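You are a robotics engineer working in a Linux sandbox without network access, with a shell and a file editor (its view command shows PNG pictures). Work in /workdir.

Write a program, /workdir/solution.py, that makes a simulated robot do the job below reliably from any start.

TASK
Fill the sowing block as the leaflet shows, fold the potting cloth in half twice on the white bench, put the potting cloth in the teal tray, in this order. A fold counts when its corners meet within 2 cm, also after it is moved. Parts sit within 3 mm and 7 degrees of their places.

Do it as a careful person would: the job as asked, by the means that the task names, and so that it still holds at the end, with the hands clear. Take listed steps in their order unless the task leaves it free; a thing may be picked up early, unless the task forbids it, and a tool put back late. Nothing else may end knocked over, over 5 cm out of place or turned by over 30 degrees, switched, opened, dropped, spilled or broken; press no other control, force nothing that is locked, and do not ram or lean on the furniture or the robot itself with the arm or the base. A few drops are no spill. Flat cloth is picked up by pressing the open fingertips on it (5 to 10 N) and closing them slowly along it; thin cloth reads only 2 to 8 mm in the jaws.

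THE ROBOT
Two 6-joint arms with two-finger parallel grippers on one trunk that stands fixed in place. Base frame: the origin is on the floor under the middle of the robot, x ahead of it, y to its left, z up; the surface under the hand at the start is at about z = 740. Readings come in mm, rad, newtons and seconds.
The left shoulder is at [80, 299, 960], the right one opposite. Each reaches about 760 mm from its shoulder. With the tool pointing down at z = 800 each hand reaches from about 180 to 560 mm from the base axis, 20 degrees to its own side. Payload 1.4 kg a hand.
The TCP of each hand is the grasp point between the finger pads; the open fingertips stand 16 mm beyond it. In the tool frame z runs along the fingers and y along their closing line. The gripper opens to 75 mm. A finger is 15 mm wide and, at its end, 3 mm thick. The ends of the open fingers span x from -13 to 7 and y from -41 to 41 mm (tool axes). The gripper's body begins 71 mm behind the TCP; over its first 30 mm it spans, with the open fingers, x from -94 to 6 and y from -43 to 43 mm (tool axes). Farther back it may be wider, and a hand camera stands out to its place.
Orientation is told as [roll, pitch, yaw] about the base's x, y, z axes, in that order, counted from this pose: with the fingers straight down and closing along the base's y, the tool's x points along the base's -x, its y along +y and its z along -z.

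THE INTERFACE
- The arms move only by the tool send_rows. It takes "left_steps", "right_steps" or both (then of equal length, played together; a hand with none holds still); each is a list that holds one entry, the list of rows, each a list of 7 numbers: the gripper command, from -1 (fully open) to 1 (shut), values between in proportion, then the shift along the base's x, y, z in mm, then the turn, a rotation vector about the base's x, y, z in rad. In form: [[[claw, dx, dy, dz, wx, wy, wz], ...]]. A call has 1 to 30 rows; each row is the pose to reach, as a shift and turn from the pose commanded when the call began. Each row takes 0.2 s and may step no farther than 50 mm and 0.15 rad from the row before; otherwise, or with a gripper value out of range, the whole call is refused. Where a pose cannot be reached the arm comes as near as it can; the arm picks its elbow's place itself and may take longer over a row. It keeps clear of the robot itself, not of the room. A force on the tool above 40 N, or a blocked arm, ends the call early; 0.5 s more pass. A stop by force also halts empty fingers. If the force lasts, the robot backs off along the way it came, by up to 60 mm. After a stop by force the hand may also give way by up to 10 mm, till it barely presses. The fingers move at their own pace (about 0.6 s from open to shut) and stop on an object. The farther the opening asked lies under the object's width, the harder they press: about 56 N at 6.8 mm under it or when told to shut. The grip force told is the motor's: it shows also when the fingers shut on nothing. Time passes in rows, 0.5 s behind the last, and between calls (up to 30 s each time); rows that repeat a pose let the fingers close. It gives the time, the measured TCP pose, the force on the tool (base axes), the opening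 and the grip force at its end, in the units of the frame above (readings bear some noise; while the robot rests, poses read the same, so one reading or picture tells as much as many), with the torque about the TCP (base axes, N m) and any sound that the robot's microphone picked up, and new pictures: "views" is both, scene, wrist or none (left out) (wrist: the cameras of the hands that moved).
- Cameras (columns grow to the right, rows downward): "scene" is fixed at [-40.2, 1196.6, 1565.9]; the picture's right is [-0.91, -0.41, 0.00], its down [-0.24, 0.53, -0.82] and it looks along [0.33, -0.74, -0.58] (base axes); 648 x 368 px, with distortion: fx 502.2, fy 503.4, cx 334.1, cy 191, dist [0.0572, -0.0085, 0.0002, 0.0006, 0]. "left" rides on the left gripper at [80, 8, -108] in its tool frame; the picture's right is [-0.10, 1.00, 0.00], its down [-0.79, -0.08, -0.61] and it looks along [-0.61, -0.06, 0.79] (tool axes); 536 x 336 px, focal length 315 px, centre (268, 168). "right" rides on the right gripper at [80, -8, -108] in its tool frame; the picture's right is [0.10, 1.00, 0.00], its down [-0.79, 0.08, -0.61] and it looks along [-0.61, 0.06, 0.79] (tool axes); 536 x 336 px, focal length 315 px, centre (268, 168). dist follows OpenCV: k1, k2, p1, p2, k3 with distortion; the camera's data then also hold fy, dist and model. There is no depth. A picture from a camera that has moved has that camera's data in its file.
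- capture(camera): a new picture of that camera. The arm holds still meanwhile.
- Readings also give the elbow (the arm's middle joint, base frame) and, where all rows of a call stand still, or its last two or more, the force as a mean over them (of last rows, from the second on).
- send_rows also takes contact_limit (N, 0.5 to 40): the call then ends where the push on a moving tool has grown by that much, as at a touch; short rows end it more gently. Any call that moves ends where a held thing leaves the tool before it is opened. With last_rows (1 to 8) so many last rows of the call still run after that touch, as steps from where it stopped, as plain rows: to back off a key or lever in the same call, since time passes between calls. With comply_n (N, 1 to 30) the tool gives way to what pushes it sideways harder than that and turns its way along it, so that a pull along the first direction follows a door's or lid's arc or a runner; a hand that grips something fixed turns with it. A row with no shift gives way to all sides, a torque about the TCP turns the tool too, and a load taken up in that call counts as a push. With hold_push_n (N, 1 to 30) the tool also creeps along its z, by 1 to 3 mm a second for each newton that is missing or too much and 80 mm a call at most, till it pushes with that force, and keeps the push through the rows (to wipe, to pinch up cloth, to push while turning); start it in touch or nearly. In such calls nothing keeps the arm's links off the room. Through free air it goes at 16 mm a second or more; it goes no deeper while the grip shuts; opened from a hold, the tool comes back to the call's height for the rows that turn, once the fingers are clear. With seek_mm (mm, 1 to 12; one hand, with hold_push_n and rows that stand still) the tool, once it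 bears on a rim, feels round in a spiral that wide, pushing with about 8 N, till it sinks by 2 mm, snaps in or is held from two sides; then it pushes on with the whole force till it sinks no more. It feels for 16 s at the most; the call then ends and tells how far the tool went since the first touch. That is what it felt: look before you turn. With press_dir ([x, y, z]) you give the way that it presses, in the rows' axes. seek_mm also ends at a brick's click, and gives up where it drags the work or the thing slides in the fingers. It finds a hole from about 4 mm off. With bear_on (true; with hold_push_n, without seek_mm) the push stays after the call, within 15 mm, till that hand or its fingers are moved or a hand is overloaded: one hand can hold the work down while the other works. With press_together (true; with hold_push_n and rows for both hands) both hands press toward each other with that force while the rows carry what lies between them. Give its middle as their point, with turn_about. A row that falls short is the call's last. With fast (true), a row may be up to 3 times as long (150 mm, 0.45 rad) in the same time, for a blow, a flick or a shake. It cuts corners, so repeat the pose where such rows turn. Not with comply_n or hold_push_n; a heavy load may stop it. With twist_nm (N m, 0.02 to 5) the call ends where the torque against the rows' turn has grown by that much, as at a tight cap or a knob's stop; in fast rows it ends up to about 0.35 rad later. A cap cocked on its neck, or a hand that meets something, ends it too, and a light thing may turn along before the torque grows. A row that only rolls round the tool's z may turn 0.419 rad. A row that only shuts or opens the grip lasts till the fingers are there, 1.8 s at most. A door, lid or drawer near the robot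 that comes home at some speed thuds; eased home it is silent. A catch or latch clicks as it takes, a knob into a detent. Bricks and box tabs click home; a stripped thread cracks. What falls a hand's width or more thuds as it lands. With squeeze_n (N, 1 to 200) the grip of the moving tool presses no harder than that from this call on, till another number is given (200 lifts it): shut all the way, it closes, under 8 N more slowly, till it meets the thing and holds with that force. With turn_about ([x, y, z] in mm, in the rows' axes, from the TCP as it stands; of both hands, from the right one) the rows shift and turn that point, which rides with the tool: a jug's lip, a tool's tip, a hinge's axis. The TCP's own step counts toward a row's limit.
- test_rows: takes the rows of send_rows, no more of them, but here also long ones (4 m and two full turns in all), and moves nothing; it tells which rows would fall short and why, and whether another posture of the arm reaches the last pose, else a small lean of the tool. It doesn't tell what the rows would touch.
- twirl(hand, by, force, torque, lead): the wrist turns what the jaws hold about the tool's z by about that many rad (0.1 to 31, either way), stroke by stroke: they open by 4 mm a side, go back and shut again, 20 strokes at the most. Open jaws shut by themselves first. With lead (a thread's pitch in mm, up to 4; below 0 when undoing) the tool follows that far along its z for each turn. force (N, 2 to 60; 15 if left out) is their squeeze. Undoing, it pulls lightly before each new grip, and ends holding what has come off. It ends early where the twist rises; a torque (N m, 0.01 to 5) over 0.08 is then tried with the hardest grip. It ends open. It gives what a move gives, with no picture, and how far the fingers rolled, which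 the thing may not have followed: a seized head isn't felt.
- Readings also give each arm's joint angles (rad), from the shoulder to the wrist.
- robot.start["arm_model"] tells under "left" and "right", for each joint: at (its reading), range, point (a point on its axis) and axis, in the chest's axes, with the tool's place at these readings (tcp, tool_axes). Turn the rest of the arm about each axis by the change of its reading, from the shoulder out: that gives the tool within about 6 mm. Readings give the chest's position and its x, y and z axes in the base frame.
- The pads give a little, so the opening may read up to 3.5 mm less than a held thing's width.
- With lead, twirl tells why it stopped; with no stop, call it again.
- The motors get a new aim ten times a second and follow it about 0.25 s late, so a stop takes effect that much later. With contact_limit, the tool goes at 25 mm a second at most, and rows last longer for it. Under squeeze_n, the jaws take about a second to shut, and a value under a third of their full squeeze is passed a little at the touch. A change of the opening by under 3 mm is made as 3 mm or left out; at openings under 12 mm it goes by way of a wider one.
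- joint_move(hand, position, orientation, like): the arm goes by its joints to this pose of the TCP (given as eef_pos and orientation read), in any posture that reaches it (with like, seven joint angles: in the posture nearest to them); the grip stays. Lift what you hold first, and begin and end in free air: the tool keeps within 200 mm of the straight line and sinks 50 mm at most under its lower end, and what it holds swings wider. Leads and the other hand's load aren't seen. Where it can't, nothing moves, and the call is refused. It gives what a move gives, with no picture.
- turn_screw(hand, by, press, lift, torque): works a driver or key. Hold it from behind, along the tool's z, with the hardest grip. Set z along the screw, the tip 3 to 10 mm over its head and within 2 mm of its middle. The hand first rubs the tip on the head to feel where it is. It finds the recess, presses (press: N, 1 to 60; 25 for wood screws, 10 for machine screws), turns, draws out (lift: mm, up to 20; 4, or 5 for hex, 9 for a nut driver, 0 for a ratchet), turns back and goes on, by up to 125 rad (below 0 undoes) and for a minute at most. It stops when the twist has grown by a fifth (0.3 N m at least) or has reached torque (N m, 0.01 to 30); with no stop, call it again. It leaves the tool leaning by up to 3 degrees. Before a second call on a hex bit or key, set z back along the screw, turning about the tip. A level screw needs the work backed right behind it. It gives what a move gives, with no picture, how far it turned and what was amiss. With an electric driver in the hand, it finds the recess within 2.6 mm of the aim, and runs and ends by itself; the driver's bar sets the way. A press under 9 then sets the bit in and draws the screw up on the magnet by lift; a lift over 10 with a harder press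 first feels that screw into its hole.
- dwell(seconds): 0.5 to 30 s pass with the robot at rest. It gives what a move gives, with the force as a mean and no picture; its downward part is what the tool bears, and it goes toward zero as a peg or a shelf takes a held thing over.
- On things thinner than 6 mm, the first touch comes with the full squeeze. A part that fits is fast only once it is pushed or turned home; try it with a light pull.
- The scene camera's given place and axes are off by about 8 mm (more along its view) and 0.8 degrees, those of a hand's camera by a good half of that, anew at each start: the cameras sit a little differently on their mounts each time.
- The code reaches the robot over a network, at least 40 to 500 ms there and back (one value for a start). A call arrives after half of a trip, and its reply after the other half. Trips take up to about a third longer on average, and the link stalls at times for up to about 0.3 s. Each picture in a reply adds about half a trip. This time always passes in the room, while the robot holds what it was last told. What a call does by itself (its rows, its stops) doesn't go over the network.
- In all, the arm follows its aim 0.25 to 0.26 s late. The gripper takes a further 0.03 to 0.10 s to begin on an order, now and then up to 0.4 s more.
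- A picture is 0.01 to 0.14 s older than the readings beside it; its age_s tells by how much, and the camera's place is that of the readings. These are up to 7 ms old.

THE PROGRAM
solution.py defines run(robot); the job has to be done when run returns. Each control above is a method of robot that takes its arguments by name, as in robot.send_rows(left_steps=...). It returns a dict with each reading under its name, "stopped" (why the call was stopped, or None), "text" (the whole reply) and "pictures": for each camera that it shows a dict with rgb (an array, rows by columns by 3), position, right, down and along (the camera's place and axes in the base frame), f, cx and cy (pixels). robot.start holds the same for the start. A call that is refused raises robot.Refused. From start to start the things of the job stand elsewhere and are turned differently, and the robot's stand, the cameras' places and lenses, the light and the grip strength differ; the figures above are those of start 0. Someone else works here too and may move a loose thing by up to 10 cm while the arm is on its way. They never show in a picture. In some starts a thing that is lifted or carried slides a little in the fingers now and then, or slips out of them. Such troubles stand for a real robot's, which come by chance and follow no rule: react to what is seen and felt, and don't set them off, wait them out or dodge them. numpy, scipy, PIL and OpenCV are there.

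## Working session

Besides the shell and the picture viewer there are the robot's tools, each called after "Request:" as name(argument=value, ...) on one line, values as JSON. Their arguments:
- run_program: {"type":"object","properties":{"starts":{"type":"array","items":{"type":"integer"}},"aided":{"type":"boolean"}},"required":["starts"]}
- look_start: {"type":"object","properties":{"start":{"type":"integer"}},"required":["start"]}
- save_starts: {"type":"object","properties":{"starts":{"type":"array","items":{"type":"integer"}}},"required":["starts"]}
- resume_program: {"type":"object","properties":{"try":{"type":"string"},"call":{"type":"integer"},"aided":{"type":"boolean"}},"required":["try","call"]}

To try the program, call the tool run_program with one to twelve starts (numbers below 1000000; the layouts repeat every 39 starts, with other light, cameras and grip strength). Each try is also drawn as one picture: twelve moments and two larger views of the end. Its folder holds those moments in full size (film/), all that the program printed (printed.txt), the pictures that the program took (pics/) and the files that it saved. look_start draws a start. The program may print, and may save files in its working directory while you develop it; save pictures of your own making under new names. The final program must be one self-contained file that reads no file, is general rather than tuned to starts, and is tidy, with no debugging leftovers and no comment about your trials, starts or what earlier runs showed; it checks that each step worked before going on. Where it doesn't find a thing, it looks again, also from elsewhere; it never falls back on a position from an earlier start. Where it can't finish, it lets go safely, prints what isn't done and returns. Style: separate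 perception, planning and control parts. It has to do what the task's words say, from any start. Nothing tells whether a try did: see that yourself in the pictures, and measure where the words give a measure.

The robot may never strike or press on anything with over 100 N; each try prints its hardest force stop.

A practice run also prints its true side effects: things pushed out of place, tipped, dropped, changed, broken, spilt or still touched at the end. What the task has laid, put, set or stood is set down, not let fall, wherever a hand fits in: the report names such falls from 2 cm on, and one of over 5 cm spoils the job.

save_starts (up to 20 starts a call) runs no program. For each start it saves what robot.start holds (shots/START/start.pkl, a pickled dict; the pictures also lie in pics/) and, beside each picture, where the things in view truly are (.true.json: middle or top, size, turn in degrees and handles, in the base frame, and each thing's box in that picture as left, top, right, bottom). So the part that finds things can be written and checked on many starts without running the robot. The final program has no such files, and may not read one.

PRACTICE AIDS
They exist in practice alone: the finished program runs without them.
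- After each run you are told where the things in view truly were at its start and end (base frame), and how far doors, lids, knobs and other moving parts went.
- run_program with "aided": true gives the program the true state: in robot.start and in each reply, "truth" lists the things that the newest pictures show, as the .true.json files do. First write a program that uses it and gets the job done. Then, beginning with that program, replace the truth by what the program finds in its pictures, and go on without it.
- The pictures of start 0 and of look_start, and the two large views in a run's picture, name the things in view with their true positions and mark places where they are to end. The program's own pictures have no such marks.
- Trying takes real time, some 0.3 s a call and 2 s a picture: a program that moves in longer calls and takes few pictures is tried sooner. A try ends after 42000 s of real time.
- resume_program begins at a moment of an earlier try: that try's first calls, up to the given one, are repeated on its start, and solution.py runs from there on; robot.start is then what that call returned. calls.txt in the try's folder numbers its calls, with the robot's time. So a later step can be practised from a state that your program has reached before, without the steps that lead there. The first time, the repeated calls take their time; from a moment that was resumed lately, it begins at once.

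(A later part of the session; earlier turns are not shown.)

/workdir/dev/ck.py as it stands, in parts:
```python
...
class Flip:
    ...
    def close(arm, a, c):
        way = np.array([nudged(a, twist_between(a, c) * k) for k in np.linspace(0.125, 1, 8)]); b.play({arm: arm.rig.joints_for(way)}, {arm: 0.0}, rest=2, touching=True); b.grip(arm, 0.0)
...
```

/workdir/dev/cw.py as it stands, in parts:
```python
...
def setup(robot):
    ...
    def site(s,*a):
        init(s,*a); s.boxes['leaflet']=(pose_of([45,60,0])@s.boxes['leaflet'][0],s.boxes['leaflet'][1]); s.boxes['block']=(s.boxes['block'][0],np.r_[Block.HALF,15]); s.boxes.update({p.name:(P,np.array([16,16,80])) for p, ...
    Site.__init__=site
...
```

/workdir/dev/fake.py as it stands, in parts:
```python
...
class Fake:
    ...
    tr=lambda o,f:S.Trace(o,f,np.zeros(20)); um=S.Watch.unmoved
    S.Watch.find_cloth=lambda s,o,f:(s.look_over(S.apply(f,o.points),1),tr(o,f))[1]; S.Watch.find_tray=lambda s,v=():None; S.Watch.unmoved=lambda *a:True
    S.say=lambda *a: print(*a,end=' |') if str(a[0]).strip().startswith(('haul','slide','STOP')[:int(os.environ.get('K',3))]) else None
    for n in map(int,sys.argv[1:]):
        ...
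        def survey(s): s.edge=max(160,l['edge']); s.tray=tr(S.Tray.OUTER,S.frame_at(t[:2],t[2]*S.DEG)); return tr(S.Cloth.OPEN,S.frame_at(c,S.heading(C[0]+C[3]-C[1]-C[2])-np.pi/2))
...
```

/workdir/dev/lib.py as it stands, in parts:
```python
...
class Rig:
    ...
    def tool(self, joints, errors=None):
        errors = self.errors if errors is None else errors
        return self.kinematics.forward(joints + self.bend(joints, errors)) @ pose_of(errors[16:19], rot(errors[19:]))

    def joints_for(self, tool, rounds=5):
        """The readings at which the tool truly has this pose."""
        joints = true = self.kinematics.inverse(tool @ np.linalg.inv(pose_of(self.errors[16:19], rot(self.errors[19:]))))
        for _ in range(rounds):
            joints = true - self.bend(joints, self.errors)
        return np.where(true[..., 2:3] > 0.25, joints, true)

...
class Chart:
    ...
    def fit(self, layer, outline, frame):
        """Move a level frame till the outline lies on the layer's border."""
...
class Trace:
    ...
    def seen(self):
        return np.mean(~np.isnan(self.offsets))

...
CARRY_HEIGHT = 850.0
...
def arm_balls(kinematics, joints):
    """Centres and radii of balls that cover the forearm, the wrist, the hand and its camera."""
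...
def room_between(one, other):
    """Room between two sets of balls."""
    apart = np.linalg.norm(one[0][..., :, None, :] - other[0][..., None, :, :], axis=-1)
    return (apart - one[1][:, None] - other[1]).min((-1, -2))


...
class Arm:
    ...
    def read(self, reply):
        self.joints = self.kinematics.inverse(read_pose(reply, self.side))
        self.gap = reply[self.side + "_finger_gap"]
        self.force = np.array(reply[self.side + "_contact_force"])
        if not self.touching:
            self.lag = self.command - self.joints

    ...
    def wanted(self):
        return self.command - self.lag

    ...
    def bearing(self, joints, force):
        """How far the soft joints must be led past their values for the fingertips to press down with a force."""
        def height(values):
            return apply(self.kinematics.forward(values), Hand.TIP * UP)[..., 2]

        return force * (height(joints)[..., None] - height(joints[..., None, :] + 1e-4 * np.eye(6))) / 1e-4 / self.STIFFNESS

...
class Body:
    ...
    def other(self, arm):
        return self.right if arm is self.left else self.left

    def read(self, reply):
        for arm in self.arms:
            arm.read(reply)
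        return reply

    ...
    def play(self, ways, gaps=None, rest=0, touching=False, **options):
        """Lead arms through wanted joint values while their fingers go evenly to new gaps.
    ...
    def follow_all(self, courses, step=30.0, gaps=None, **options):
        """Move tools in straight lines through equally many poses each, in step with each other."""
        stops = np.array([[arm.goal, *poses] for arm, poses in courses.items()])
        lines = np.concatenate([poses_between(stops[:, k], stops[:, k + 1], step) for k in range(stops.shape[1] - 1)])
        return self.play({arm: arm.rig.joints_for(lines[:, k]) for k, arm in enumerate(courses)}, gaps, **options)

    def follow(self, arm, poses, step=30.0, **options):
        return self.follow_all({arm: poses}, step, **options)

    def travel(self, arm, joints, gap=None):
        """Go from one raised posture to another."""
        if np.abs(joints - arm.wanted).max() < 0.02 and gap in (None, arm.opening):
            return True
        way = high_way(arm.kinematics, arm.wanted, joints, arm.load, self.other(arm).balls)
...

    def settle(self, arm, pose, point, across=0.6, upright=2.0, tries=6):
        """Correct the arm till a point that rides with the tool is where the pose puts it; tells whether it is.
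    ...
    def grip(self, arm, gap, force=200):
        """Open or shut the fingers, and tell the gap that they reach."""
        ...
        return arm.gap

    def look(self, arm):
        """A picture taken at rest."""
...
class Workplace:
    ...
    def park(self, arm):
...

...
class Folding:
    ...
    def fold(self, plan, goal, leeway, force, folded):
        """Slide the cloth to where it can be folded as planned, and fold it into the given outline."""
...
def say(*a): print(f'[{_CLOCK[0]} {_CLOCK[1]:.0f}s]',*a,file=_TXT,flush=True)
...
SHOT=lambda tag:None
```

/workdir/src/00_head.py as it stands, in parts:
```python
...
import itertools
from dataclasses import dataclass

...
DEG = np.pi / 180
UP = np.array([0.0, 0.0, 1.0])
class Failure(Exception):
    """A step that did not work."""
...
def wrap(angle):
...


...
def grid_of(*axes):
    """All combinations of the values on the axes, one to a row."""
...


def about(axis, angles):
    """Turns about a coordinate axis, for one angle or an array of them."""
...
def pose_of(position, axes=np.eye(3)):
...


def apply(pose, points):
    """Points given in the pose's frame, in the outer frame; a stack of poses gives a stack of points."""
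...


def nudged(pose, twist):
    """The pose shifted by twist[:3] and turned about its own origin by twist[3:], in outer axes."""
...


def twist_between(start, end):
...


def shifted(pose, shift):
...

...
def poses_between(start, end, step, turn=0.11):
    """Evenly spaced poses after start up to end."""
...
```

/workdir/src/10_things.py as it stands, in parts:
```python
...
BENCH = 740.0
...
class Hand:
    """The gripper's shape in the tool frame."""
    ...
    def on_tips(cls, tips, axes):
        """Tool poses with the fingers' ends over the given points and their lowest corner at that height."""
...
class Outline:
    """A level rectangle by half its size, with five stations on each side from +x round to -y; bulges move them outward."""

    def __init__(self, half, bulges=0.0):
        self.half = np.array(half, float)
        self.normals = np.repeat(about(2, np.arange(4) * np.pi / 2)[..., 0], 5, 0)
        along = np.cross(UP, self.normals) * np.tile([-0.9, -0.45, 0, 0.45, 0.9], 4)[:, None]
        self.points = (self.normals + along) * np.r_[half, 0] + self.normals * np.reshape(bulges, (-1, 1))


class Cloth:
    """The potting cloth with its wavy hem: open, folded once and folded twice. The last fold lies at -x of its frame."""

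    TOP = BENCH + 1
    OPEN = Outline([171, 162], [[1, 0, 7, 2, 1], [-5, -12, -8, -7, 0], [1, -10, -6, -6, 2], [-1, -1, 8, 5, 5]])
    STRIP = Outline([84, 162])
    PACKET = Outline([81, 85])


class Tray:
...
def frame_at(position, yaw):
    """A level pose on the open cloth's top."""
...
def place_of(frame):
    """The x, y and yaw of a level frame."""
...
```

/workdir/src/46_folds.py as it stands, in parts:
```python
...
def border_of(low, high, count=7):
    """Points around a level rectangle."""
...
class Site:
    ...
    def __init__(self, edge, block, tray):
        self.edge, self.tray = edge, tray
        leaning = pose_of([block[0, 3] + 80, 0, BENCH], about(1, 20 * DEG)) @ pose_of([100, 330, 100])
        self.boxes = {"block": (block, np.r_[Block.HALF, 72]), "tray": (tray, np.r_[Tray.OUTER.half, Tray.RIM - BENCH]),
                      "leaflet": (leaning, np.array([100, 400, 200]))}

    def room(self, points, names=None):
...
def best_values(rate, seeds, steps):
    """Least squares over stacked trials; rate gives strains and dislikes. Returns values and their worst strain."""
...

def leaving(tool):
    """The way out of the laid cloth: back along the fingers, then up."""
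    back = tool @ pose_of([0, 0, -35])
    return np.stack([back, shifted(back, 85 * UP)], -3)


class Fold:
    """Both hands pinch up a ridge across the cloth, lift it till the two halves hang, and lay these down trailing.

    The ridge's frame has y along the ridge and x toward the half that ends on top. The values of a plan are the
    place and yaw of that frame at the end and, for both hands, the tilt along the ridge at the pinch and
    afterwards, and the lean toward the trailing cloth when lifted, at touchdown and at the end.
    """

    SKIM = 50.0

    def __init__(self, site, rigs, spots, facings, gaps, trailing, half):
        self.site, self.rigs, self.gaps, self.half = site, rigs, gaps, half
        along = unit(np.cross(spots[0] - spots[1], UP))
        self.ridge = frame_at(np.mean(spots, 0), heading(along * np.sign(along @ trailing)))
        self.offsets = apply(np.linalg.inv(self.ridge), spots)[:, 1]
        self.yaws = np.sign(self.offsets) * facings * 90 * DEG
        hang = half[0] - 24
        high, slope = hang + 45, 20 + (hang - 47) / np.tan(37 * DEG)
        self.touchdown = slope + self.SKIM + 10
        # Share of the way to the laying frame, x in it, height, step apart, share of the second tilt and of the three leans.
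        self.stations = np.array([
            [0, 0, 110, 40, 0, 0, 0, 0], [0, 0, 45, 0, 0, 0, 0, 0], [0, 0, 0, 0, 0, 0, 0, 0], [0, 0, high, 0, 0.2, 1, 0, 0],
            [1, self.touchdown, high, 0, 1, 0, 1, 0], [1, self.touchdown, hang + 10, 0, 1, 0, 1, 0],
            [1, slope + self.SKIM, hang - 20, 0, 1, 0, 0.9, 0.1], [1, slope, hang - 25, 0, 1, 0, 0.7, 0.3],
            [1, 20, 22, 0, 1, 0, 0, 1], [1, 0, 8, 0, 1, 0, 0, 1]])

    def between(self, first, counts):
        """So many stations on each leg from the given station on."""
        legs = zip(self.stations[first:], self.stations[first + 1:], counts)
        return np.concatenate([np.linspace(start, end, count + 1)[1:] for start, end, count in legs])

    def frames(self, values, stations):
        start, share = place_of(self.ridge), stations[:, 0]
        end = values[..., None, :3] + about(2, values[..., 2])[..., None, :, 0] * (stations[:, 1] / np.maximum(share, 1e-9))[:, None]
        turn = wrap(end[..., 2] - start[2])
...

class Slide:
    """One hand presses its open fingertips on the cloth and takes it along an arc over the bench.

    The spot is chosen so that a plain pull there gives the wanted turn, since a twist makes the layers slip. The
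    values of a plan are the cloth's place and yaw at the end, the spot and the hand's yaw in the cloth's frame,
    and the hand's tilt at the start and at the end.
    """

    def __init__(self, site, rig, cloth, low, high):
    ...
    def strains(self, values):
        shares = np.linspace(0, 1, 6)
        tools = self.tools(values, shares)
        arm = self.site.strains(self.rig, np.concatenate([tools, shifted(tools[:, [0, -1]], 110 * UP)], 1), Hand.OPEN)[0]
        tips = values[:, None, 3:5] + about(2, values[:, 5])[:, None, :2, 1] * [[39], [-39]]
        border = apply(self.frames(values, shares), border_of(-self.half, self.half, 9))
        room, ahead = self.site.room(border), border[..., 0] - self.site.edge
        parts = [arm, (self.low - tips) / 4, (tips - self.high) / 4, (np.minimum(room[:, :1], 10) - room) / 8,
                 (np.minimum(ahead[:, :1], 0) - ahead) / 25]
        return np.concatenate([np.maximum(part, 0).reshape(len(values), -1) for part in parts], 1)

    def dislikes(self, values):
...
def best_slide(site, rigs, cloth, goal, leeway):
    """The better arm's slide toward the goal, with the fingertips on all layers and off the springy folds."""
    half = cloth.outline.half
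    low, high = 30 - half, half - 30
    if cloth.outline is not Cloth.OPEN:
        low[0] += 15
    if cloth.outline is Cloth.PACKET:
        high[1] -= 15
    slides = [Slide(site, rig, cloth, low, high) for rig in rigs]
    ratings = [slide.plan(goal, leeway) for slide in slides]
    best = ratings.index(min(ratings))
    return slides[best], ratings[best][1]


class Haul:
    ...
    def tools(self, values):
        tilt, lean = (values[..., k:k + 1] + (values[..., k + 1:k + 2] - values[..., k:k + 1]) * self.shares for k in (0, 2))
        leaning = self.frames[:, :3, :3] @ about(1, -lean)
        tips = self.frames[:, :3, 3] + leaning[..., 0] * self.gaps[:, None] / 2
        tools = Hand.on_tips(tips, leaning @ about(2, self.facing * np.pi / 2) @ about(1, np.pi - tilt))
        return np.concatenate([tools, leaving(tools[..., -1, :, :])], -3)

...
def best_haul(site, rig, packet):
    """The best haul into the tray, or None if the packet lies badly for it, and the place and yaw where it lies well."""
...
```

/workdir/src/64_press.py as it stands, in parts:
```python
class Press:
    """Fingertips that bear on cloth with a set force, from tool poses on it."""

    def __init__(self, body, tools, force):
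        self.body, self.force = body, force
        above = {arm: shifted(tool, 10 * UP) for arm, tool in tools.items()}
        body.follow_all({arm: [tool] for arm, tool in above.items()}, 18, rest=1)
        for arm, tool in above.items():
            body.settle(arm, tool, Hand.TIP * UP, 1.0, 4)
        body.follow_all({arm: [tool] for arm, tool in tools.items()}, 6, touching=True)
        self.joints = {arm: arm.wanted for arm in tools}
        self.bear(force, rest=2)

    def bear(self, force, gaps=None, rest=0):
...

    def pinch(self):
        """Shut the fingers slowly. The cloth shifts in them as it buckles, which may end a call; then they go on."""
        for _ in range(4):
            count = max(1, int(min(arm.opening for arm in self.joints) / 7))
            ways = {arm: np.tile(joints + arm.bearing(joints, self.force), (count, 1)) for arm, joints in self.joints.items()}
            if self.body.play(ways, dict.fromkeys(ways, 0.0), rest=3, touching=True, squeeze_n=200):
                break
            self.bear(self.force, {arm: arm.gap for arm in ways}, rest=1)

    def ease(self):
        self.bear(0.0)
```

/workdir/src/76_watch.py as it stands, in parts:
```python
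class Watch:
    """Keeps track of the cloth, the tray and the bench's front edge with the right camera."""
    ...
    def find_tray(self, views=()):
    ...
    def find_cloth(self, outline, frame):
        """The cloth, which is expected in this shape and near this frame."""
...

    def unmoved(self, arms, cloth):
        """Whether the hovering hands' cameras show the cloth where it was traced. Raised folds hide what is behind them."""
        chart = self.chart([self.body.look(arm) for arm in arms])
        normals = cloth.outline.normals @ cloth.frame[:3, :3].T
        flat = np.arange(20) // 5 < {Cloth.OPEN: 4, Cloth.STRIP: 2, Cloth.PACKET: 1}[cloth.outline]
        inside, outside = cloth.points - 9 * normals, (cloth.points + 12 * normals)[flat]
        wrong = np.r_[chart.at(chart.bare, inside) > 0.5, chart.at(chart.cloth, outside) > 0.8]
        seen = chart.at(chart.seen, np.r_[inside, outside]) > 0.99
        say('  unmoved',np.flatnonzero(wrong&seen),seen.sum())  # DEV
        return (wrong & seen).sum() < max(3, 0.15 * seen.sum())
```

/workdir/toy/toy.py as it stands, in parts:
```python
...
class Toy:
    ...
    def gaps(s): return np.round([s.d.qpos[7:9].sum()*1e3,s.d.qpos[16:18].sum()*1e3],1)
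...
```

View /workdir/view/a.png

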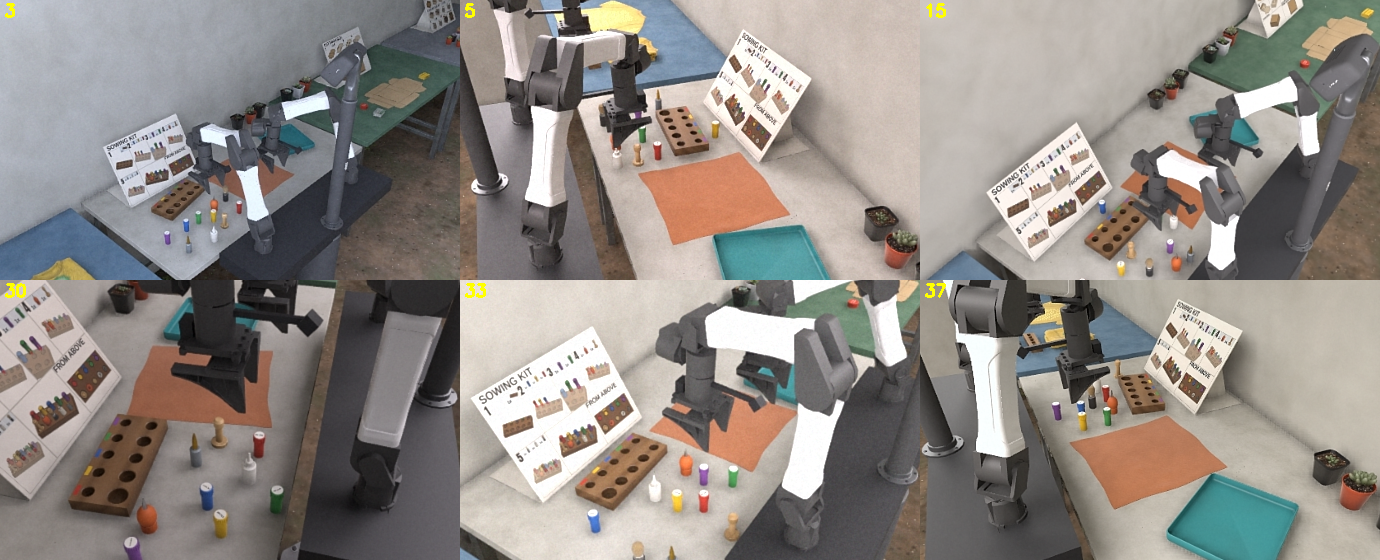

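```bash
cd /workdir; cp -r src dev/src_before_flip; python3 - <<'E'
s=open('src/46_folds.py').read()
# site
s=s.replace('''        leaning = pose_of([block[0, 3] + 80, 0, BENCH], about(1, 20 * DEG)) @ pose_of([100, 330, 100])
''','''        foot = [max(block[0, 3] + 80, edge + 415), block[1, 3] - 325, BENCH]
        leaning = pose_of(foot, about(1, 20 * DEG)) @ pose_of([100, 400, 100])
''')
a=s.index("def leaving(tool):"); b=s.index("class Slide:")
s=s[:a]+'''def leaving(tool):
    """The way out of the laid cloth: back along the fingers, then up."""
    back = tool @ pose_of([0, 0, -35])
    return np.stack([back, shifted(back, 85 * UP)], -3)


def finger_tools(frames, offsets, lean, tilt, facing):
    """Tool poses that close along the x of level frames, with one fingertip at their origin and the grasp point so far ahead of it.

    lean points the fingers along x, tilt points them along y times facing.
    """
    leaning = frames[..., :3, :3] @ about(1, -lean)
    tips = frames[..., :3, 3] + leaning[..., 0] * np.asarray(offsets)[..., None]
    return Hand.on_tips(tips, leaning @ about(2, facing * np.pi / 2) @ about(1, np.pi - tilt))


def stacked(parts):
    """The parts of a rating side by side, one row for each trial, counting only what is above zero."""
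    return np.concatenate([np.maximum(part, 0).reshape(len(part), -1) for part in parts], 1)


class Drape:
    """The first fold: both hands pinch up a ridge across the cloth, lift it till the halves hang, and lay these down trailing.

    The ridge's frame has y along the ridge and x toward the trailing halves. The values of a plan are the place and
    yaw of that frame at the end and, for both hands, the tilt along the ridge at the pinch and afterwards, and the
    lean toward the trailing cloth when lifted, at touchdown and at the end.
    """

    GAP, FORCE, OFFSETS = 48.0, 12.0, (126, -134)
    # Share of the way to the laying frame, x in it, height, step apart, share of the second tilt and of the three leans.
    STATIONS = np.array([[0, 0, 110, 40, 0, 0, 0, 0], [0, 0, 45, 0, 0, 0, 0, 0], [0, 0, 0, 0, 0, 0, 0, 0], [0, 0, 192, 0, 0.2, 1, 0, 0],
                         [1, 213, 192, 0, 1, 0, 1, 0], [1, 213, 157, 0, 1, 0, 1, 0], [1, 203, 127, 0, 1, 0, 0.9, 0.1],
                         [1, 153, 122, 0, 1, 0, 0.7, 0.3], [1, 20, 22, 0, 1, 0, 0, 1], [1, 0, 8, 0, 1, 0, 0, 1]])

    def __init__(self, site, rigs, cloth):
        self.site, self.rigs, self.ridge = site, rigs, place_of(cloth.frame @ pose_of([-3, 0, 0]))

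    def between(self, first, counts):
        """So many stations on each leg from the given station on."""
        legs = zip(self.STATIONS[first:], self.STATIONS[first + 1:], counts)
        return np.concatenate([np.linspace(start, end, count + 1)[1:] for start, end, count in legs])

    def frames(self, values, stations):
        share = stations[:, 0]
        end = values[..., None, :3] + about(2, values[..., 2])[..., None, :, 0] * (stations[:, 1] / np.maximum(share, 1e-9))[:, None]
        frames = frame_at(self.ridge + (end - self.ridge) * share[:, None], self.ridge[2] + wrap(end[..., 2] - self.ridge[2]) * share)
        return shifted(frames, stations[:, 2:3] * UP)

    def tools(self, values, stations):
        frames, courses = self.frames(values, stations), []
        for hand, offset in enumerate(self.OFFSETS):
            tilts, leans = values[..., 3 + hand:7:2], values[..., 7 + hand::2]
            tilt = tilts[..., :1] + (tilts[..., 1:] - tilts[..., :1]) * stations[:, 4]
            spots = frames @ pose_of(np.outer(offset + np.sign(offset) * stations[:, 3], [0, 1, 0]))
            courses.append(finger_tools(spots, 0.0, leans @ stations[:, 5:8].T, tilt, -np.sign(offset)))
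        return courses

    def strains(self, values):
        stations = np.r_[self.STATIONS[:1], self.between(0, (1, 1, 2, 5, 1, 1, 1, 2, 1))]
        parts, balls = [], []
        for rig, tools in zip(self.rigs, self.tools(values, stations)):
            strains, joints = self.site.strains(rig, np.concatenate([tools, leaving(tools[:, -1])], 1), self.GAP)
            parts.append(strains)
            balls.append(arm_balls(rig.kinematics, joints))
        frames, (length, width) = self.frames(values, stations), Cloth.OPEN.half
        hanging = apply(frames[:, 4:10], grid_of([0], np.linspace(-width, width, 7), [14 - length]))
        swept = apply(frames[:, -1], border_of([-10, -width], [self.STATIONS[4, 1] + 15, width], 9))
        laid = apply(frames[:, -1], border_of([-10, -width], [length - 10, width], 2))
        return stacked([*parts, (18 - room_between(*balls)) / 4, (25 - self.site.room(hanging, ("block", "leaflet"))) / 10,
                        (6 - self.site.room(swept)) / 12, (self.site.edge + 4 - laid[..., 0]) / 8])

    def plan(self):
        """Finds the values nearest to the liked ones that the arms can carry out; gives their worst strain."""
        def rate(values):
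            return self.strains(values), np.c_[(values - liked) / leeway, (values[:, 5:7] - values[:, 3:5]) / (3 * DEG)]

        liked = np.r_[max(self.site.edge + 30, 320), -60, np.array([0, 12, 12, 12, 12, 0, 0, 0, 0, 20, 20]) * DEG]
        leeway = np.r_[20, 70, np.array([6, 6, 6, 8, 8, 10, 10, 10, 10, 8, 8]) * DEG]
        self.values, strain = best_values(rate, liked + leeway * np.array([[0], [0.7], [-0.7]]), leeway)
        return strain

    @property
    def strip(self):
        """The frame of the folded cloth."""
        return frame_at(self.values, self.values[2]) @ pose_of([Cloth.STRIP.half[0] - 12, 0, 0])


@dataclass
class Pinch:
    """How a hand takes the strip's end. Its inner finger stands still on the cloth while the outer one closes on it.

    outer is where that finger starts, counted from the hem, and drop how much lower it runs; inset is counted from
    the strip's side, and slack is how far the hand then gives way toward the other.
    """

    facing: int
    gap: float
    outer: float
    drop: float
    inset: float
    slack: float
    tilt: float

    @property
    def inner(self):
        return self.outer + self.gap


class Flip:
    """The second fold: both hands take the strip's near end, draw it up and lay it over onto the far end.

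    The left hand has the open corner. Its outer finger starts on the bench and pushes the lower hem up under the
    upper one, so both layers buckle into the jaws. The right hand pinches the first fold. After the laying the
    outer fingers stroke the pinched end out and press it down.

    The frames of the two ends lie at their open corners, with x away from the robot. The values of a plan are the
    near frame's place and yaw, the x in it where the end hangs, and for both hands the turn, lean and tilt at the
    pinch, in the hang and at the end.
    """

    PINCHES = (Pinch(-1, 48, -2.8, 1.3, 17, 0, 22 * DEG), Pinch(1, 40, 6, 0, 13, 8, 12 * DEG))
    FORCE, CREEP, OVERSHOOT, OPENING = 15.0, 4.0, 17.0, 30.0
    ABOVE, NEAR, ON, SHUT, RAISED, RISING, HANGING, OVER, DOWN, LAID, OPENED, STROKED, PRESSED, CLEAR = range(14)

    def __init__(self, site, rigs, strip):
        self.site, self.rigs, self.far = site, rigs, None
        border = apply(np.linalg.inv(strip.frame), strip.points)
        self.near = strip.frame @ pose_of([border[4, 0], border[5, 1], 0], about(2, -90 * DEG))
        self.to_strip = np.linalg.inv(self.near) @ strip.frame
        sides = -self.PINCHES[0].inset, border[10, 0] - border[4, 0] + self.PINCHES[1].inset
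        self.stations = [self.stations_of(*hand) for hand in zip(self.PINCHES, sides)]

    def stations_of(self, pinch, y):
        """Rows of frame (near, hang, far), the inner fingertip's x, y and z in it, gap, stage and share of the stage's lean."""
        x, gap, inside, length = pinch.inner, pinch.gap, y + pinch.slack, Cloth.STRIP.half[1]
        crease, radius, stroked = self.OVERSHOOT - length, length - 12 - x, self.OPENING + self.OVERSHOOT - 11
        return np.array([
            [0, x, y - 25 * pinch.facing, 110, gap, 0, 1], [0, x, y, 45, gap, 0, 1], [0, x, y, 2, gap, 0, 1], [0, x + self.CREEP, y, 2, 0, 0, 1],
            [0, x + self.CREEP - 8, inside, 18, 0, 0.15, 1], [0.5, x / 2, inside, 95 - x / 2, 0, 0.6, 1], [1, 0, inside, 170 - x, 0, 1, 1],
            [2, crease + 0.25 * radius, inside, 0.97 * radius, 0, 1.35, 1], [2, crease + 0.8 * radius, inside, 0.58 * radius, 0, 1.7, 1],
            [2, self.OVERSHOOT - x, inside, 8, 0, 2, 1], [2, self.OVERSHOOT - x + 10, inside, 12, self.OPENING, 2, 0.2],
            *([2, stroked, inside, z, self.OPENING, 2, 0.2] for z in (12, 6, 90))])

    def ends(self, values):
        """The near frame and the far one. Till it is seen, the far end is expected where the hanging strip drags it."""
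        near = frame_at(values, values[..., 2])
        return near, near @ pose_of((values[..., 3:4] + 221) * [1, 0, 0]) if self.far is None else np.broadcast_to(self.far, near.shape)

    def tools(self, values, hand, stations=None):
        pinch, stations = self.PINCHES[hand], self.stations[hand] if stations is None else stations
        (near, far), (which, _, _, _, gap, stage, share) = self.ends(values), stations.T
        hang = near[..., None, :, :] @ pose_of((values[..., 3:4] * which)[..., None] * [1, 0, 0])
        frames = np.where(which[:, None, None] < 2, hang, far[..., None, :, :])
        weights = np.maximum(1 - np.abs(stage[:, None] - np.arange(3)), 0)
        turn, lean, tilt = np.moveaxis(weights @ values[..., 4 + 9 * hand:13 + 9 * hand].reshape(values.shape[:-1] + (3, 3)), -1, 0)
        lean = lean * share + weights[:, 0] * np.arctan(pinch.drop / np.maximum(gap, 12))
        return finger_tools(frames @ pose_of(stations[:, 1:4], about(2, turn)), -gap / 2, lean, tilt, pinch.facing)

    def closing(self, hand, gaps):
        """The planned tool poses on the cloth at these gaps."""
        start, end = self.stations[hand][[self.ON, self.SHUT]]
        return self.tools(self.values, hand, end + np.outer(np.asarray(gaps) / self.PINCHES[hand].gap, start - end))

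    def strains(self, values):
        tools = [self.tools(values, hand) for hand in (0, 1)]
        parts, joints = zip(*(self.site.strains(rig, course, self.OPENING) for rig, course in zip(self.rigs, tools)))
        arms = room_between(*(arm_balls(rig.kinematics, way) for rig, way in zip(self.rigs, joints)))
        balls = Hand.balls(20)[:-1]
        hands = room_between(*((apply(course[:, 1:], balls[:, :3]), balls[:, 3]) for course in tools))
        crease = apply(self.ends(values)[1], grid_of([-2 * Cloth.PACKET.half[0]], [0, -2 * Cloth.PACKET.half[1]], [0]))
        return stacked([*parts, (12 - arms) / 4, (14 - hands) / 2, (self.site.edge + 12 - crease[..., 0]) / 8])

    def solve(self, liked, leeway, free, strains):
        """Finds the free values nearest to the liked ones that the arms can carry out; gives their worst strain."""
        def filled(chosen):
            values = np.tile(liked, (len(chosen), 1))
            values[:, free] = chosen
            return values

        def rate(chosen):
            values = filled(chosen)
            return strains(values), np.c_[(values - liked) / leeway, (values[:, [12, 21]] - values[:, [6, 15]]) / (5 * DEG)]

        chosen, strain = best_values(rate, [liked[free]], leeway[free])
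        self.values = filled(chosen[None])[0]
        return strain

    def preferences(self, place):
        """The liked values with the near frame at a place, their leeway, and which of them may vary anywhere."""
        angles = [[0, lean * DEG, pinch.tilt] for pinch in self.PINCHES for lean in (0, -5, -30)]
        leeway = np.r_[25, 60, 10 * DEG, 25, np.tile([3, 3, 6, 10, 15, 6, 6, 6, 6], 2) * DEG]
        return np.r_[place, -45, np.ravel(angles)], leeway, np.setdiff1d(np.arange(3, 22), [5, 14])

    def plan(self):
        """For the strip as it lies."""
        return self.solve(*self.preferences(place_of(self.near)), self.strains)

    def plan_end(self, far):
        """Anew from the hang on, for a far end that has been seen."""
        self.far = far
        return self.solve(self.values, self.preferences(np.zeros(3))[1], np.r_[10:13, 19:22], self.strains)

    def best_place(self):
        """The strip's place and yaw where the flip works best."""
        def strains(values):
            border = apply(self.ends(values)[0] @ self.to_strip, border_of(-Cloth.STRIP.half, Cloth.STRIP.half, 9))
            return stacked([self.strains(values), (15 - self.site.room(border)) / 12, (self.site.edge + 40 - border[..., 0]) / 10])

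        liked, leeway, free = self.preferences([360, -20, 0])
        self.solve(liked, leeway, np.r_[:3, free], strains)
        return place_of(self.ends(self.values)[0] @ self.to_strip)

    @property
    def packet(self):
        """The frame of the folded cloth."""
        return self.ends(self.values)[1] @ pose_of([*-Cloth.PACKET.half, 0])


'''+s[b:]
s=s.replace('''        parts = [arm, (self.low - tips) / 4, (tips - self.high) / 4, (np.minimum(room[:, :1], 10) - room) / 8,
                 (np.minimum(ahead[:, :1], 0) - ahead) / 25]
        return np.concatenate([np.maximum(part, 0).reshape(len(values), -1) for part in parts], 1)
''','''        return stacked([arm, (self.low - tips) / 4, (tips - self.high) / 4, (np.minimum(room[:, :1], 10) - room) / 8,
                        (np.minimum(ahead[:, :1], 0) - ahead) / 25])
''')
s=s.replace('''        high[1] -= 15
''','''        low[1] += 15
''')
s=s.replace('''        leaning = self.frames[:, :3, :3] @ about(1, -lean)
        tips = self.frames[:, :3, 3] + leaning[..., 0] * self.gaps[:, None] / 2
        tools = Hand.on_tips(tips, leaning @ about(2, self.facing * np.pi / 2) @ about(1, np.pi - tilt))
''','''        tools = finger_tools(self.frames, self.gaps / 2, lean, tilt, self.facing)
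''')
open('src/46_folds.py','w').write(s)

s=open('src/10_things.py').read()
s=s.replace('''    def __init__(self, half, bulges=0.0):
        self.half = np.array(half, float)
        self.normals = np.repeat(about(2, np.arange(4) * np.pi / 2)[..., 0], 5, 0)
        along = np.cross(UP, self.normals) * np.tile([-0.9, -0.45, 0, 0.45, 0.9], 4)[:, None]
''','''    def __init__(self, half, bulges=0.0, sides=(0, 1, 2, 3)):
        self.half = np.array(half, float)
        self.normals = np.repeat(about(2, np.array(sides) * np.pi / 2)[..., 0], 5, 0)
        along = np.cross(UP, self.normals) * np.tile([-0.9, -0.45, 0, 0.45, 0.9], len(sides))[:, None]
''')
s=s.replace('''    PACKET = Outline([81, 85])
''','''    PACKET = Outline([81, 85])
    END = Outline([30, 84], sides=(0, 1, 3))
''')
open('src/10_things.py','w').write(s)

s=open('src/76_watch.py').read()
s=s.replace('''    def unmoved(self''','''    def far_end(self, frame):
        """The frame at the open corner of the strip's far end, which is expected near this one, seen past the holding hands."""
        chart = self.chart([self.body.look(arm) for arm in self.body.arms])
        end = chart.fit(chart.cloth, Cloth.END, frame @ pose_of([*-Cloth.END.half, 0]))
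        say('  far end',np.round(end.offsets))  # DEV
        if np.isnan(end.offsets[:10].reshape(2, 5)).sum(1).max() > 3:
            return frame
        hem, side = np.nan_to_num(end.offsets[[[3, 4], [5, 6]]]).mean(1)
        return end.frame @ pose_of([*Cloth.END.half + [hem, side], 0])

    def unmoved(self''')
open('src/76_watch.py','w').write(s)

s=open('src/64_press.py').read()
a=s.index("    def pinch(self):"); b=s.index("    def ease")
s=s[:a]+'''    def close(self, courses, gaps):
        """Bring the fingers slowly to new gaps; courses give each arm's tool poses for a list of gaps.

        The cloth shifts in the fingers as it buckles, which may end a call; then they go on.
        """
        for _ in range(4):
            count = max(1, int(max(abs(arm.opening - gap) for arm, gap in gaps.items()) / 4))
            ways = {arm: arm.rig.joints_for(courses[arm](np.linspace(arm.opening, gap, count + 1)[1:])) for arm, gap in gaps.items()}
            done = self.body.play({arm: way + arm.bearing(way, self.force) for arm, way in ways.items()}, gaps, 3, True, squeeze_n=200)
            self.joints.update({arm: arm.rig.joints_for(courses[arm]([gap if done else arm.gap]))[0] for arm, gap in gaps.items()})
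            if done:
                break
            self.bear(self.force, {arm: arm.gap for arm in gaps}, rest=1)

    def pinch(self, courses=None):
        """Shut the fingers on the cloth and stop pressing. Jaws that a crosswise piece of it holds apart let go of that and shut again."""
        standing = {arm: lambda gaps, tool=arm.rig.tool(joints): np.tile(tool, (len(gaps), 1, 1)) for arm, joints in self.joints.items()}
        courses = courses or standing
        self.close(courses, dict.fromkeys(courses, 0.0))
        for _ in range(3):
            jammed = [arm for arm in courses if arm.gap > self.JAMMED]
            say('  pinch',[a.gap for a in courses])  # DEV
            if not jammed:
                break
            for gap in (24.0, 0.0):
                self.close(courses, dict.fromkeys(jammed, gap))
        self.ease()

'''+s[b:]
s=s.replace('''from tool poses on it."""
''','''from tool poses on it."""

    JAMMED = 6.3
''')
open('src/64_press.py','w').write(s)
E
cat > src/78_fold.py <<'E'


class Folding:
    """Folds the cloth twice and takes it to the tray."""

    HOLDING = 0.7

    def __init__(self, workplace):
        self.workplace, self.body, self.watch = workplace, workplace.body, Watch(workplace)
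        self.arms, self.rigs = self.body.arms, [arm.rig for arm in self.body.arms]
        self.cloth = None

    def find(self, outline=None, frame=None):
        """See where the cloth is now; left out, its shape and place are expected as they were."""
        self.cloth = self.watch.find_cloth(outline or self.cloth.outline, self.cloth.frame if frame is None else frame)

    def hover(self, courses, gaps):
        """Bring the hands above the cloth, one after the other, and down to the second pose of their courses.

        Tells whether the cloth is still in its place.
        """
        for arm in self.arms:
            if len(courses) > 1 or arm not in courses:
                self.workplace.park(arm)
        for (arm, course), gap in zip(courses.items(), gaps):
            self.body.travel(arm, arm.rig.joints_for(course[0]), gap)
        self.body.follow_all({arm: course[1:2] for arm, course in courses.items()}, 20, rest=1)
        if self.watch.unmoved(courses, self.cloth):
            return True
        self.rise(courses)
        return False

    def rise(self, arms):
        self.body.follow_all({arm: [shifted(arm.goal, max(CARRY_HEIGHT + 15 - arm.goal[2, 3], 1) * UP)] for arm in arms}, 15)

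    def let_go(self, arms, gap=25.0):
        self.body.play({arm: arm.wanted[None] for arm in arms}, dict.fromkeys(arms, gap), rest=1, touching=True)
        self.body.follow_all({arm: leaving(arm.goal) for arm in arms}, 12)

    def slide(self, goal, leeway):
        """Take the cloth toward a place and yaw, as far as an arm can, and see where it has got to."""
        slide, strain = best_slide(self.watch.site, self.rigs, self.cloth, np.array(goal), np.array(leeway))
        say('slide',self.rigs.index(slide.rig),round(strain,1),np.round(goal/np.array([1,1,DEG])),np.round(slide.values/[1,1,DEG,1,1,DEG,DEG,DEG]))  # DEV
        if strain > 2.5:
            raise Failure("no hand can shift the cloth")
        arm, frame = self.arms[self.rigs.index(slide.rig)], self.cloth.frame
        ends = slide.tools(slide.values, np.array([0.0, 1.0]))
        tools = slide.tools(slide.values, np.linspace(0, 1, len(poses_between(*ends, 7, 0.06)) + 1))
        if self.hover({arm: shifted(tools[0], np.outer([110, 45], UP))}, [Hand.OPEN]):
            press = Press(self.body, {arm: tools[0]}, 6)
            press.slide(arm, tools)
            press.ease()
            self.rise([arm])
            frame = frame_at(slide.values, slide.values[2])
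        self.find(frame=frame)
        SHOT('slid')  # DEV

    def drape(self, drape):
        """Tells whether the hands got to take the cloth."""
        def courses(stations):
            return dict(zip(self.arms, drape.tools(drape.values, stations)))

        if not self.hover(courses(drape.STATIONS[:2]), [drape.GAP] * 2):
            return False
        Press(self.body, {arm: course[0] for arm, course in courses(drape.STATIONS[2:3]).items()}, drape.FORCE).pinch()
        lift = drape.between(2, (12,))
        self.body.follow_all(courses(lift[:1]), 8, touching=True, rest=1)
        if min(arm.gap for arm in self.arms) < self.HOLDING:
            self.let_go(self.arms)
            return False
        self.body.follow_all(courses(np.r_[lift[1:], drape.between(3, (22,))]), 45)
        self.body.follow_all(courses(drape.between(4, (3, 3, 4, 12, 3))), 45)
        self.let_go(self.arms)
        return True

    def fold_once(self):
        goal = np.array([max(self.watch.edge + 180, 460), -40, 0])
        for attempt in range(7):
            drape = Drape(self.watch.site, self.rigs, self.cloth)
            strain = drape.plan()
            say('drape',round(strain,1),np.round(drape.values/np.r_[1,1,[DEG]*11]).astype(int).tolist())  # DEV
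            if strain > 1 + 0.2 * attempt or abs(place_of(self.cloth.frame)[2]) > 13 * DEG:
                self.slide(goal, [15, 100, 8 * DEG])
            elif self.drape(drape):
                self.find(Cloth.STRIP, drape.strip)
                SHOT('fold')  # DEV
                return
            else:
                self.find()
        raise Failure("the hands do not get hold of the open cloth")

    def flip(self, flip):
        """Tells whether the hands got to take the strip."""
        def courses(first, last):
            return {arm: flip.tools(flip.values, hand)[first:last + 1] for hand, arm in enumerate(self.arms)}

        if not self.hover(courses(flip.ABOVE, flip.NEAR), [pinch.gap for pinch in flip.PINCHES]):
            return False
        press = Press(self.body, {arm: course[0] for arm, course in courses(flip.ON, flip.ON).items()}, flip.FORCE)
        SHOT('press')  # DEV
        press.pinch({arm: partial(flip.closing, hand) for hand, arm in enumerate(self.arms)})
        self.body.follow_all(courses(flip.RAISED, flip.RAISED), 20, touching=True, rest=1)
        SHOT('pinched')  # DEV
        if min(arm.gap for arm in self.arms) < self.HOLDING:
            self.let_go(self.arms)
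            return False
        self.body.follow_all(courses(flip.RISING, flip.HANGING), 20, rest=1)
        for station in (flip.OVER, flip.DOWN):
            self.body.follow_all(courses(station, station), 12, rest=1)
            strain = flip.plan_end(self.watch.far_end(flip.ends(flip.values)[1]))
            say('end',round(strain,1),np.round(place_of(flip.far)/[1,1,DEG],1),np.round(flip.values[[10,11,12,19,20,21]]/DEG)); SHOT('in')  # DEV
        self.body.follow_all(courses(flip.DOWN, flip.LAID), 15, rest=1)
        SHOT('laid')  # DEV
        self.body.follow_all(courses(flip.OPENED, flip.OPENED), 6, dict.fromkeys(self.arms, flip.OPENING), touching=True, rest=1)
        self.body.follow_all(courses(flip.STROKED, flip.STROKED), 8, touching=True, rest=1)
        press.joints = {arm: arm.rig.joints_for(course[0]) for arm, course in courses(flip.PRESSED, flip.PRESSED).items()}
        press.bear(flip.FORCE, rest=2)
        SHOT('under')  # DEV
        press.ease()
        self.body.follow_all(courses(flip.CLEAR, flip.CLEAR), 15)
        return True

    def fold_again(self):
        goal = Flip(self.watch.site, self.rigs, self.cloth).best_place()
        for attempt in range(8):
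            flip = Flip(self.watch.site, self.rigs, self.cloth)
            strain = flip.plan() if abs(wrap(place_of(self.cloth.frame)[2] - goal[2])) < 20 * DEG else np.inf
            say('flip',round(strain,1),strain<99 and np.round(flip.values/np.r_[1,1,DEG,1,[DEG]*18]).astype(int).tolist())  # DEV
            if strain > 0.8 + 0.15 * attempt:
                self.slide(goal, [12, 12, 5 * DEG])
            elif self.flip(flip):
                self.find(Cloth.PACKET, flip.packet)
                SHOT('fold')  # DEV
                return
            else:
                self.find()
        raise Failure("the hands do not get hold of the once folded cloth")

    def haul(self, haul):
        """Tells whether the hand got to take the packet."""
        arm, tools = self.workplace.right, haul.tools(haul.values)
        say('haul',haul.facing,np.round(haul.values/DEG))  # DEV
        if not self.hover({arm: tools[:2]}, [haul.GAP]):
            return False
        self.body.follow(arm, [shifted(tools[2], 5 * UP)], 10, rest=1)
        self.body.settle(arm, shifted(tools[2], 5 * UP), Hand.TIP * UP, 1.5, 2)
        self.body.follow(arm, tools[2:3], 5, touching=True)
        closing = np.array([nudged(tools[2], twist_between(*tools[2:4]) * share) for share in np.linspace(0.1, 1, 10)])
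        self.body.play({arm: arm.rig.joints_for(closing)}, {arm: 0.0}, rest=2, touching=True)
        self.body.grip(arm, 0.0)
        SHOT('gripped')  # DEV
        self.body.follow(arm, tools[4:-2], 12)
        SHOT('in')  # DEV
        self.let_go([arm], 30.0)
        return True

    def put_away(self):
        for _ in range(7):
            self.watch.find_tray()
            haul, place = best_haul(self.watch.site, self.workplace.right.rig, self.cloth)
            if haul is None:
                self.slide(place, [40, 40, 6 * DEG])
            elif self.haul(haul):
                self.find(frame=haul.frames[-1] @ pose_of([70, 0, 0]))
                SHOT('tray')  # DEV
                return
            else:
                self.find()
        raise Failure("the cloth does not get into the tray")

    def run(self):
        self.cloth = self.watch.survey()
        SHOT('start')  # DEV
        self.fold_once()
        self.fold_again()
        self.put_away()
E
sed -i 's/^from dataclasses import dataclass$/from dataclasses import dataclass\nfrom functools import partial/' src/00_head.py
cd dev; python3 - <<'E'
s=open('cw.py').read()
s=s.replace("s.boxes['leaflet']=(pose_of([45,60,0])@s.boxes['leaflet'][0],s.boxes['leaflet'][1]); ","")
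open('cw.py','w').write(s)
s=open('fake.py').read()
s=s.replace("S.Watch.unmoved=lambda *a:True\n","S.Watch.unmoved=lambda *a:True; S.Watch.far_end=lambda s,f:f\n").replace("('haul','slide','STOP')[:int(os.environ.get('K',3))]","tuple(os.environ.get('K','haul,slide,STOP').split(','))")
open('fake.py','w').write(s)
E
echo "" > devrun.py; ./build.sh; time K=drape,flip,end,haul,slide python3 fake.py 16 12 | tr '|' '\n'
```

```text
16 [ 497. -458. -101.] drape 0.2 [312, -71, 0, 14, 12, 14, 12, 0, 0, 14, 4, 20, 20] 
flip inf False 
slide 1 0.1 [ 462. -158.   84.] [ 467. -158.   83.  -39.  -70.    0.    0.    3.] 
flip 4.0 [317, -54, -7, -109, 0, 0, 28, -1, -1, 26, 6, -27, 31, 0, 0, 15, 0, -12, 15, 0, -30, 14] 
slide 1 0.0 [ 462. -158.   84.] [ 462. -158.   84.   26.   74.  -18.    0.    0.] 
flip 0.3 [310, -57, -6, -100, 0, 0, 28, -1, -1, 26, 7, -22, 31, 0, 0, 15, -1, -10, 16, 0, -30, 14] 
end 0.1 [429.8 -70.3  -6.1] [  8. -22.  31.   0. -30.  14.] 
end 0.1 [429.8 -70.3  -6.1] [  8. -21.  30.   0. -30.  15.] 
slide 1 0.2 [ 520. -222.   87.] [ 516. -193.   87.   -0.  -26.  -68.    9.   10.] 
haul -1 [13. 17. 40. 26.] 
202
12 [ 624. -404.  -89.] drape 0.2 [321, -39, 2, 18, 12, 17, 12, 13, 6, 10, 8, 20, 20] 
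flip inf False 
slide 1 1.2 [505. -62.  91.] [515. -57.  87. -27. -87. -18.   2.  39.] 
flip 0.4 [357, 35, -3, -95, 0, 0, 27, -2, 0, 26, 5, -21, 29, 0, 0, 15, -1, -9, 16, -1, -25, 16] 
end 0.3 [483.5  28.4  -3.1] [  5. -20.  29.  -0. -24.  16.] 
end 0.3 [483.5  28.4  -3.1] [  6. -20.  29.  -0. -24.  16.] 
CLOSE 47 3 5 10 
slide 1 0.5 [ 520. -164.  123.] [ 524. -158.  123.  -36.   -1.   -0.    9.    6.] 
haul -1 [37. 39. 40. 25.] 
184
real	0m25.103s
user	0m24.372s
sys	0m2.264s
```

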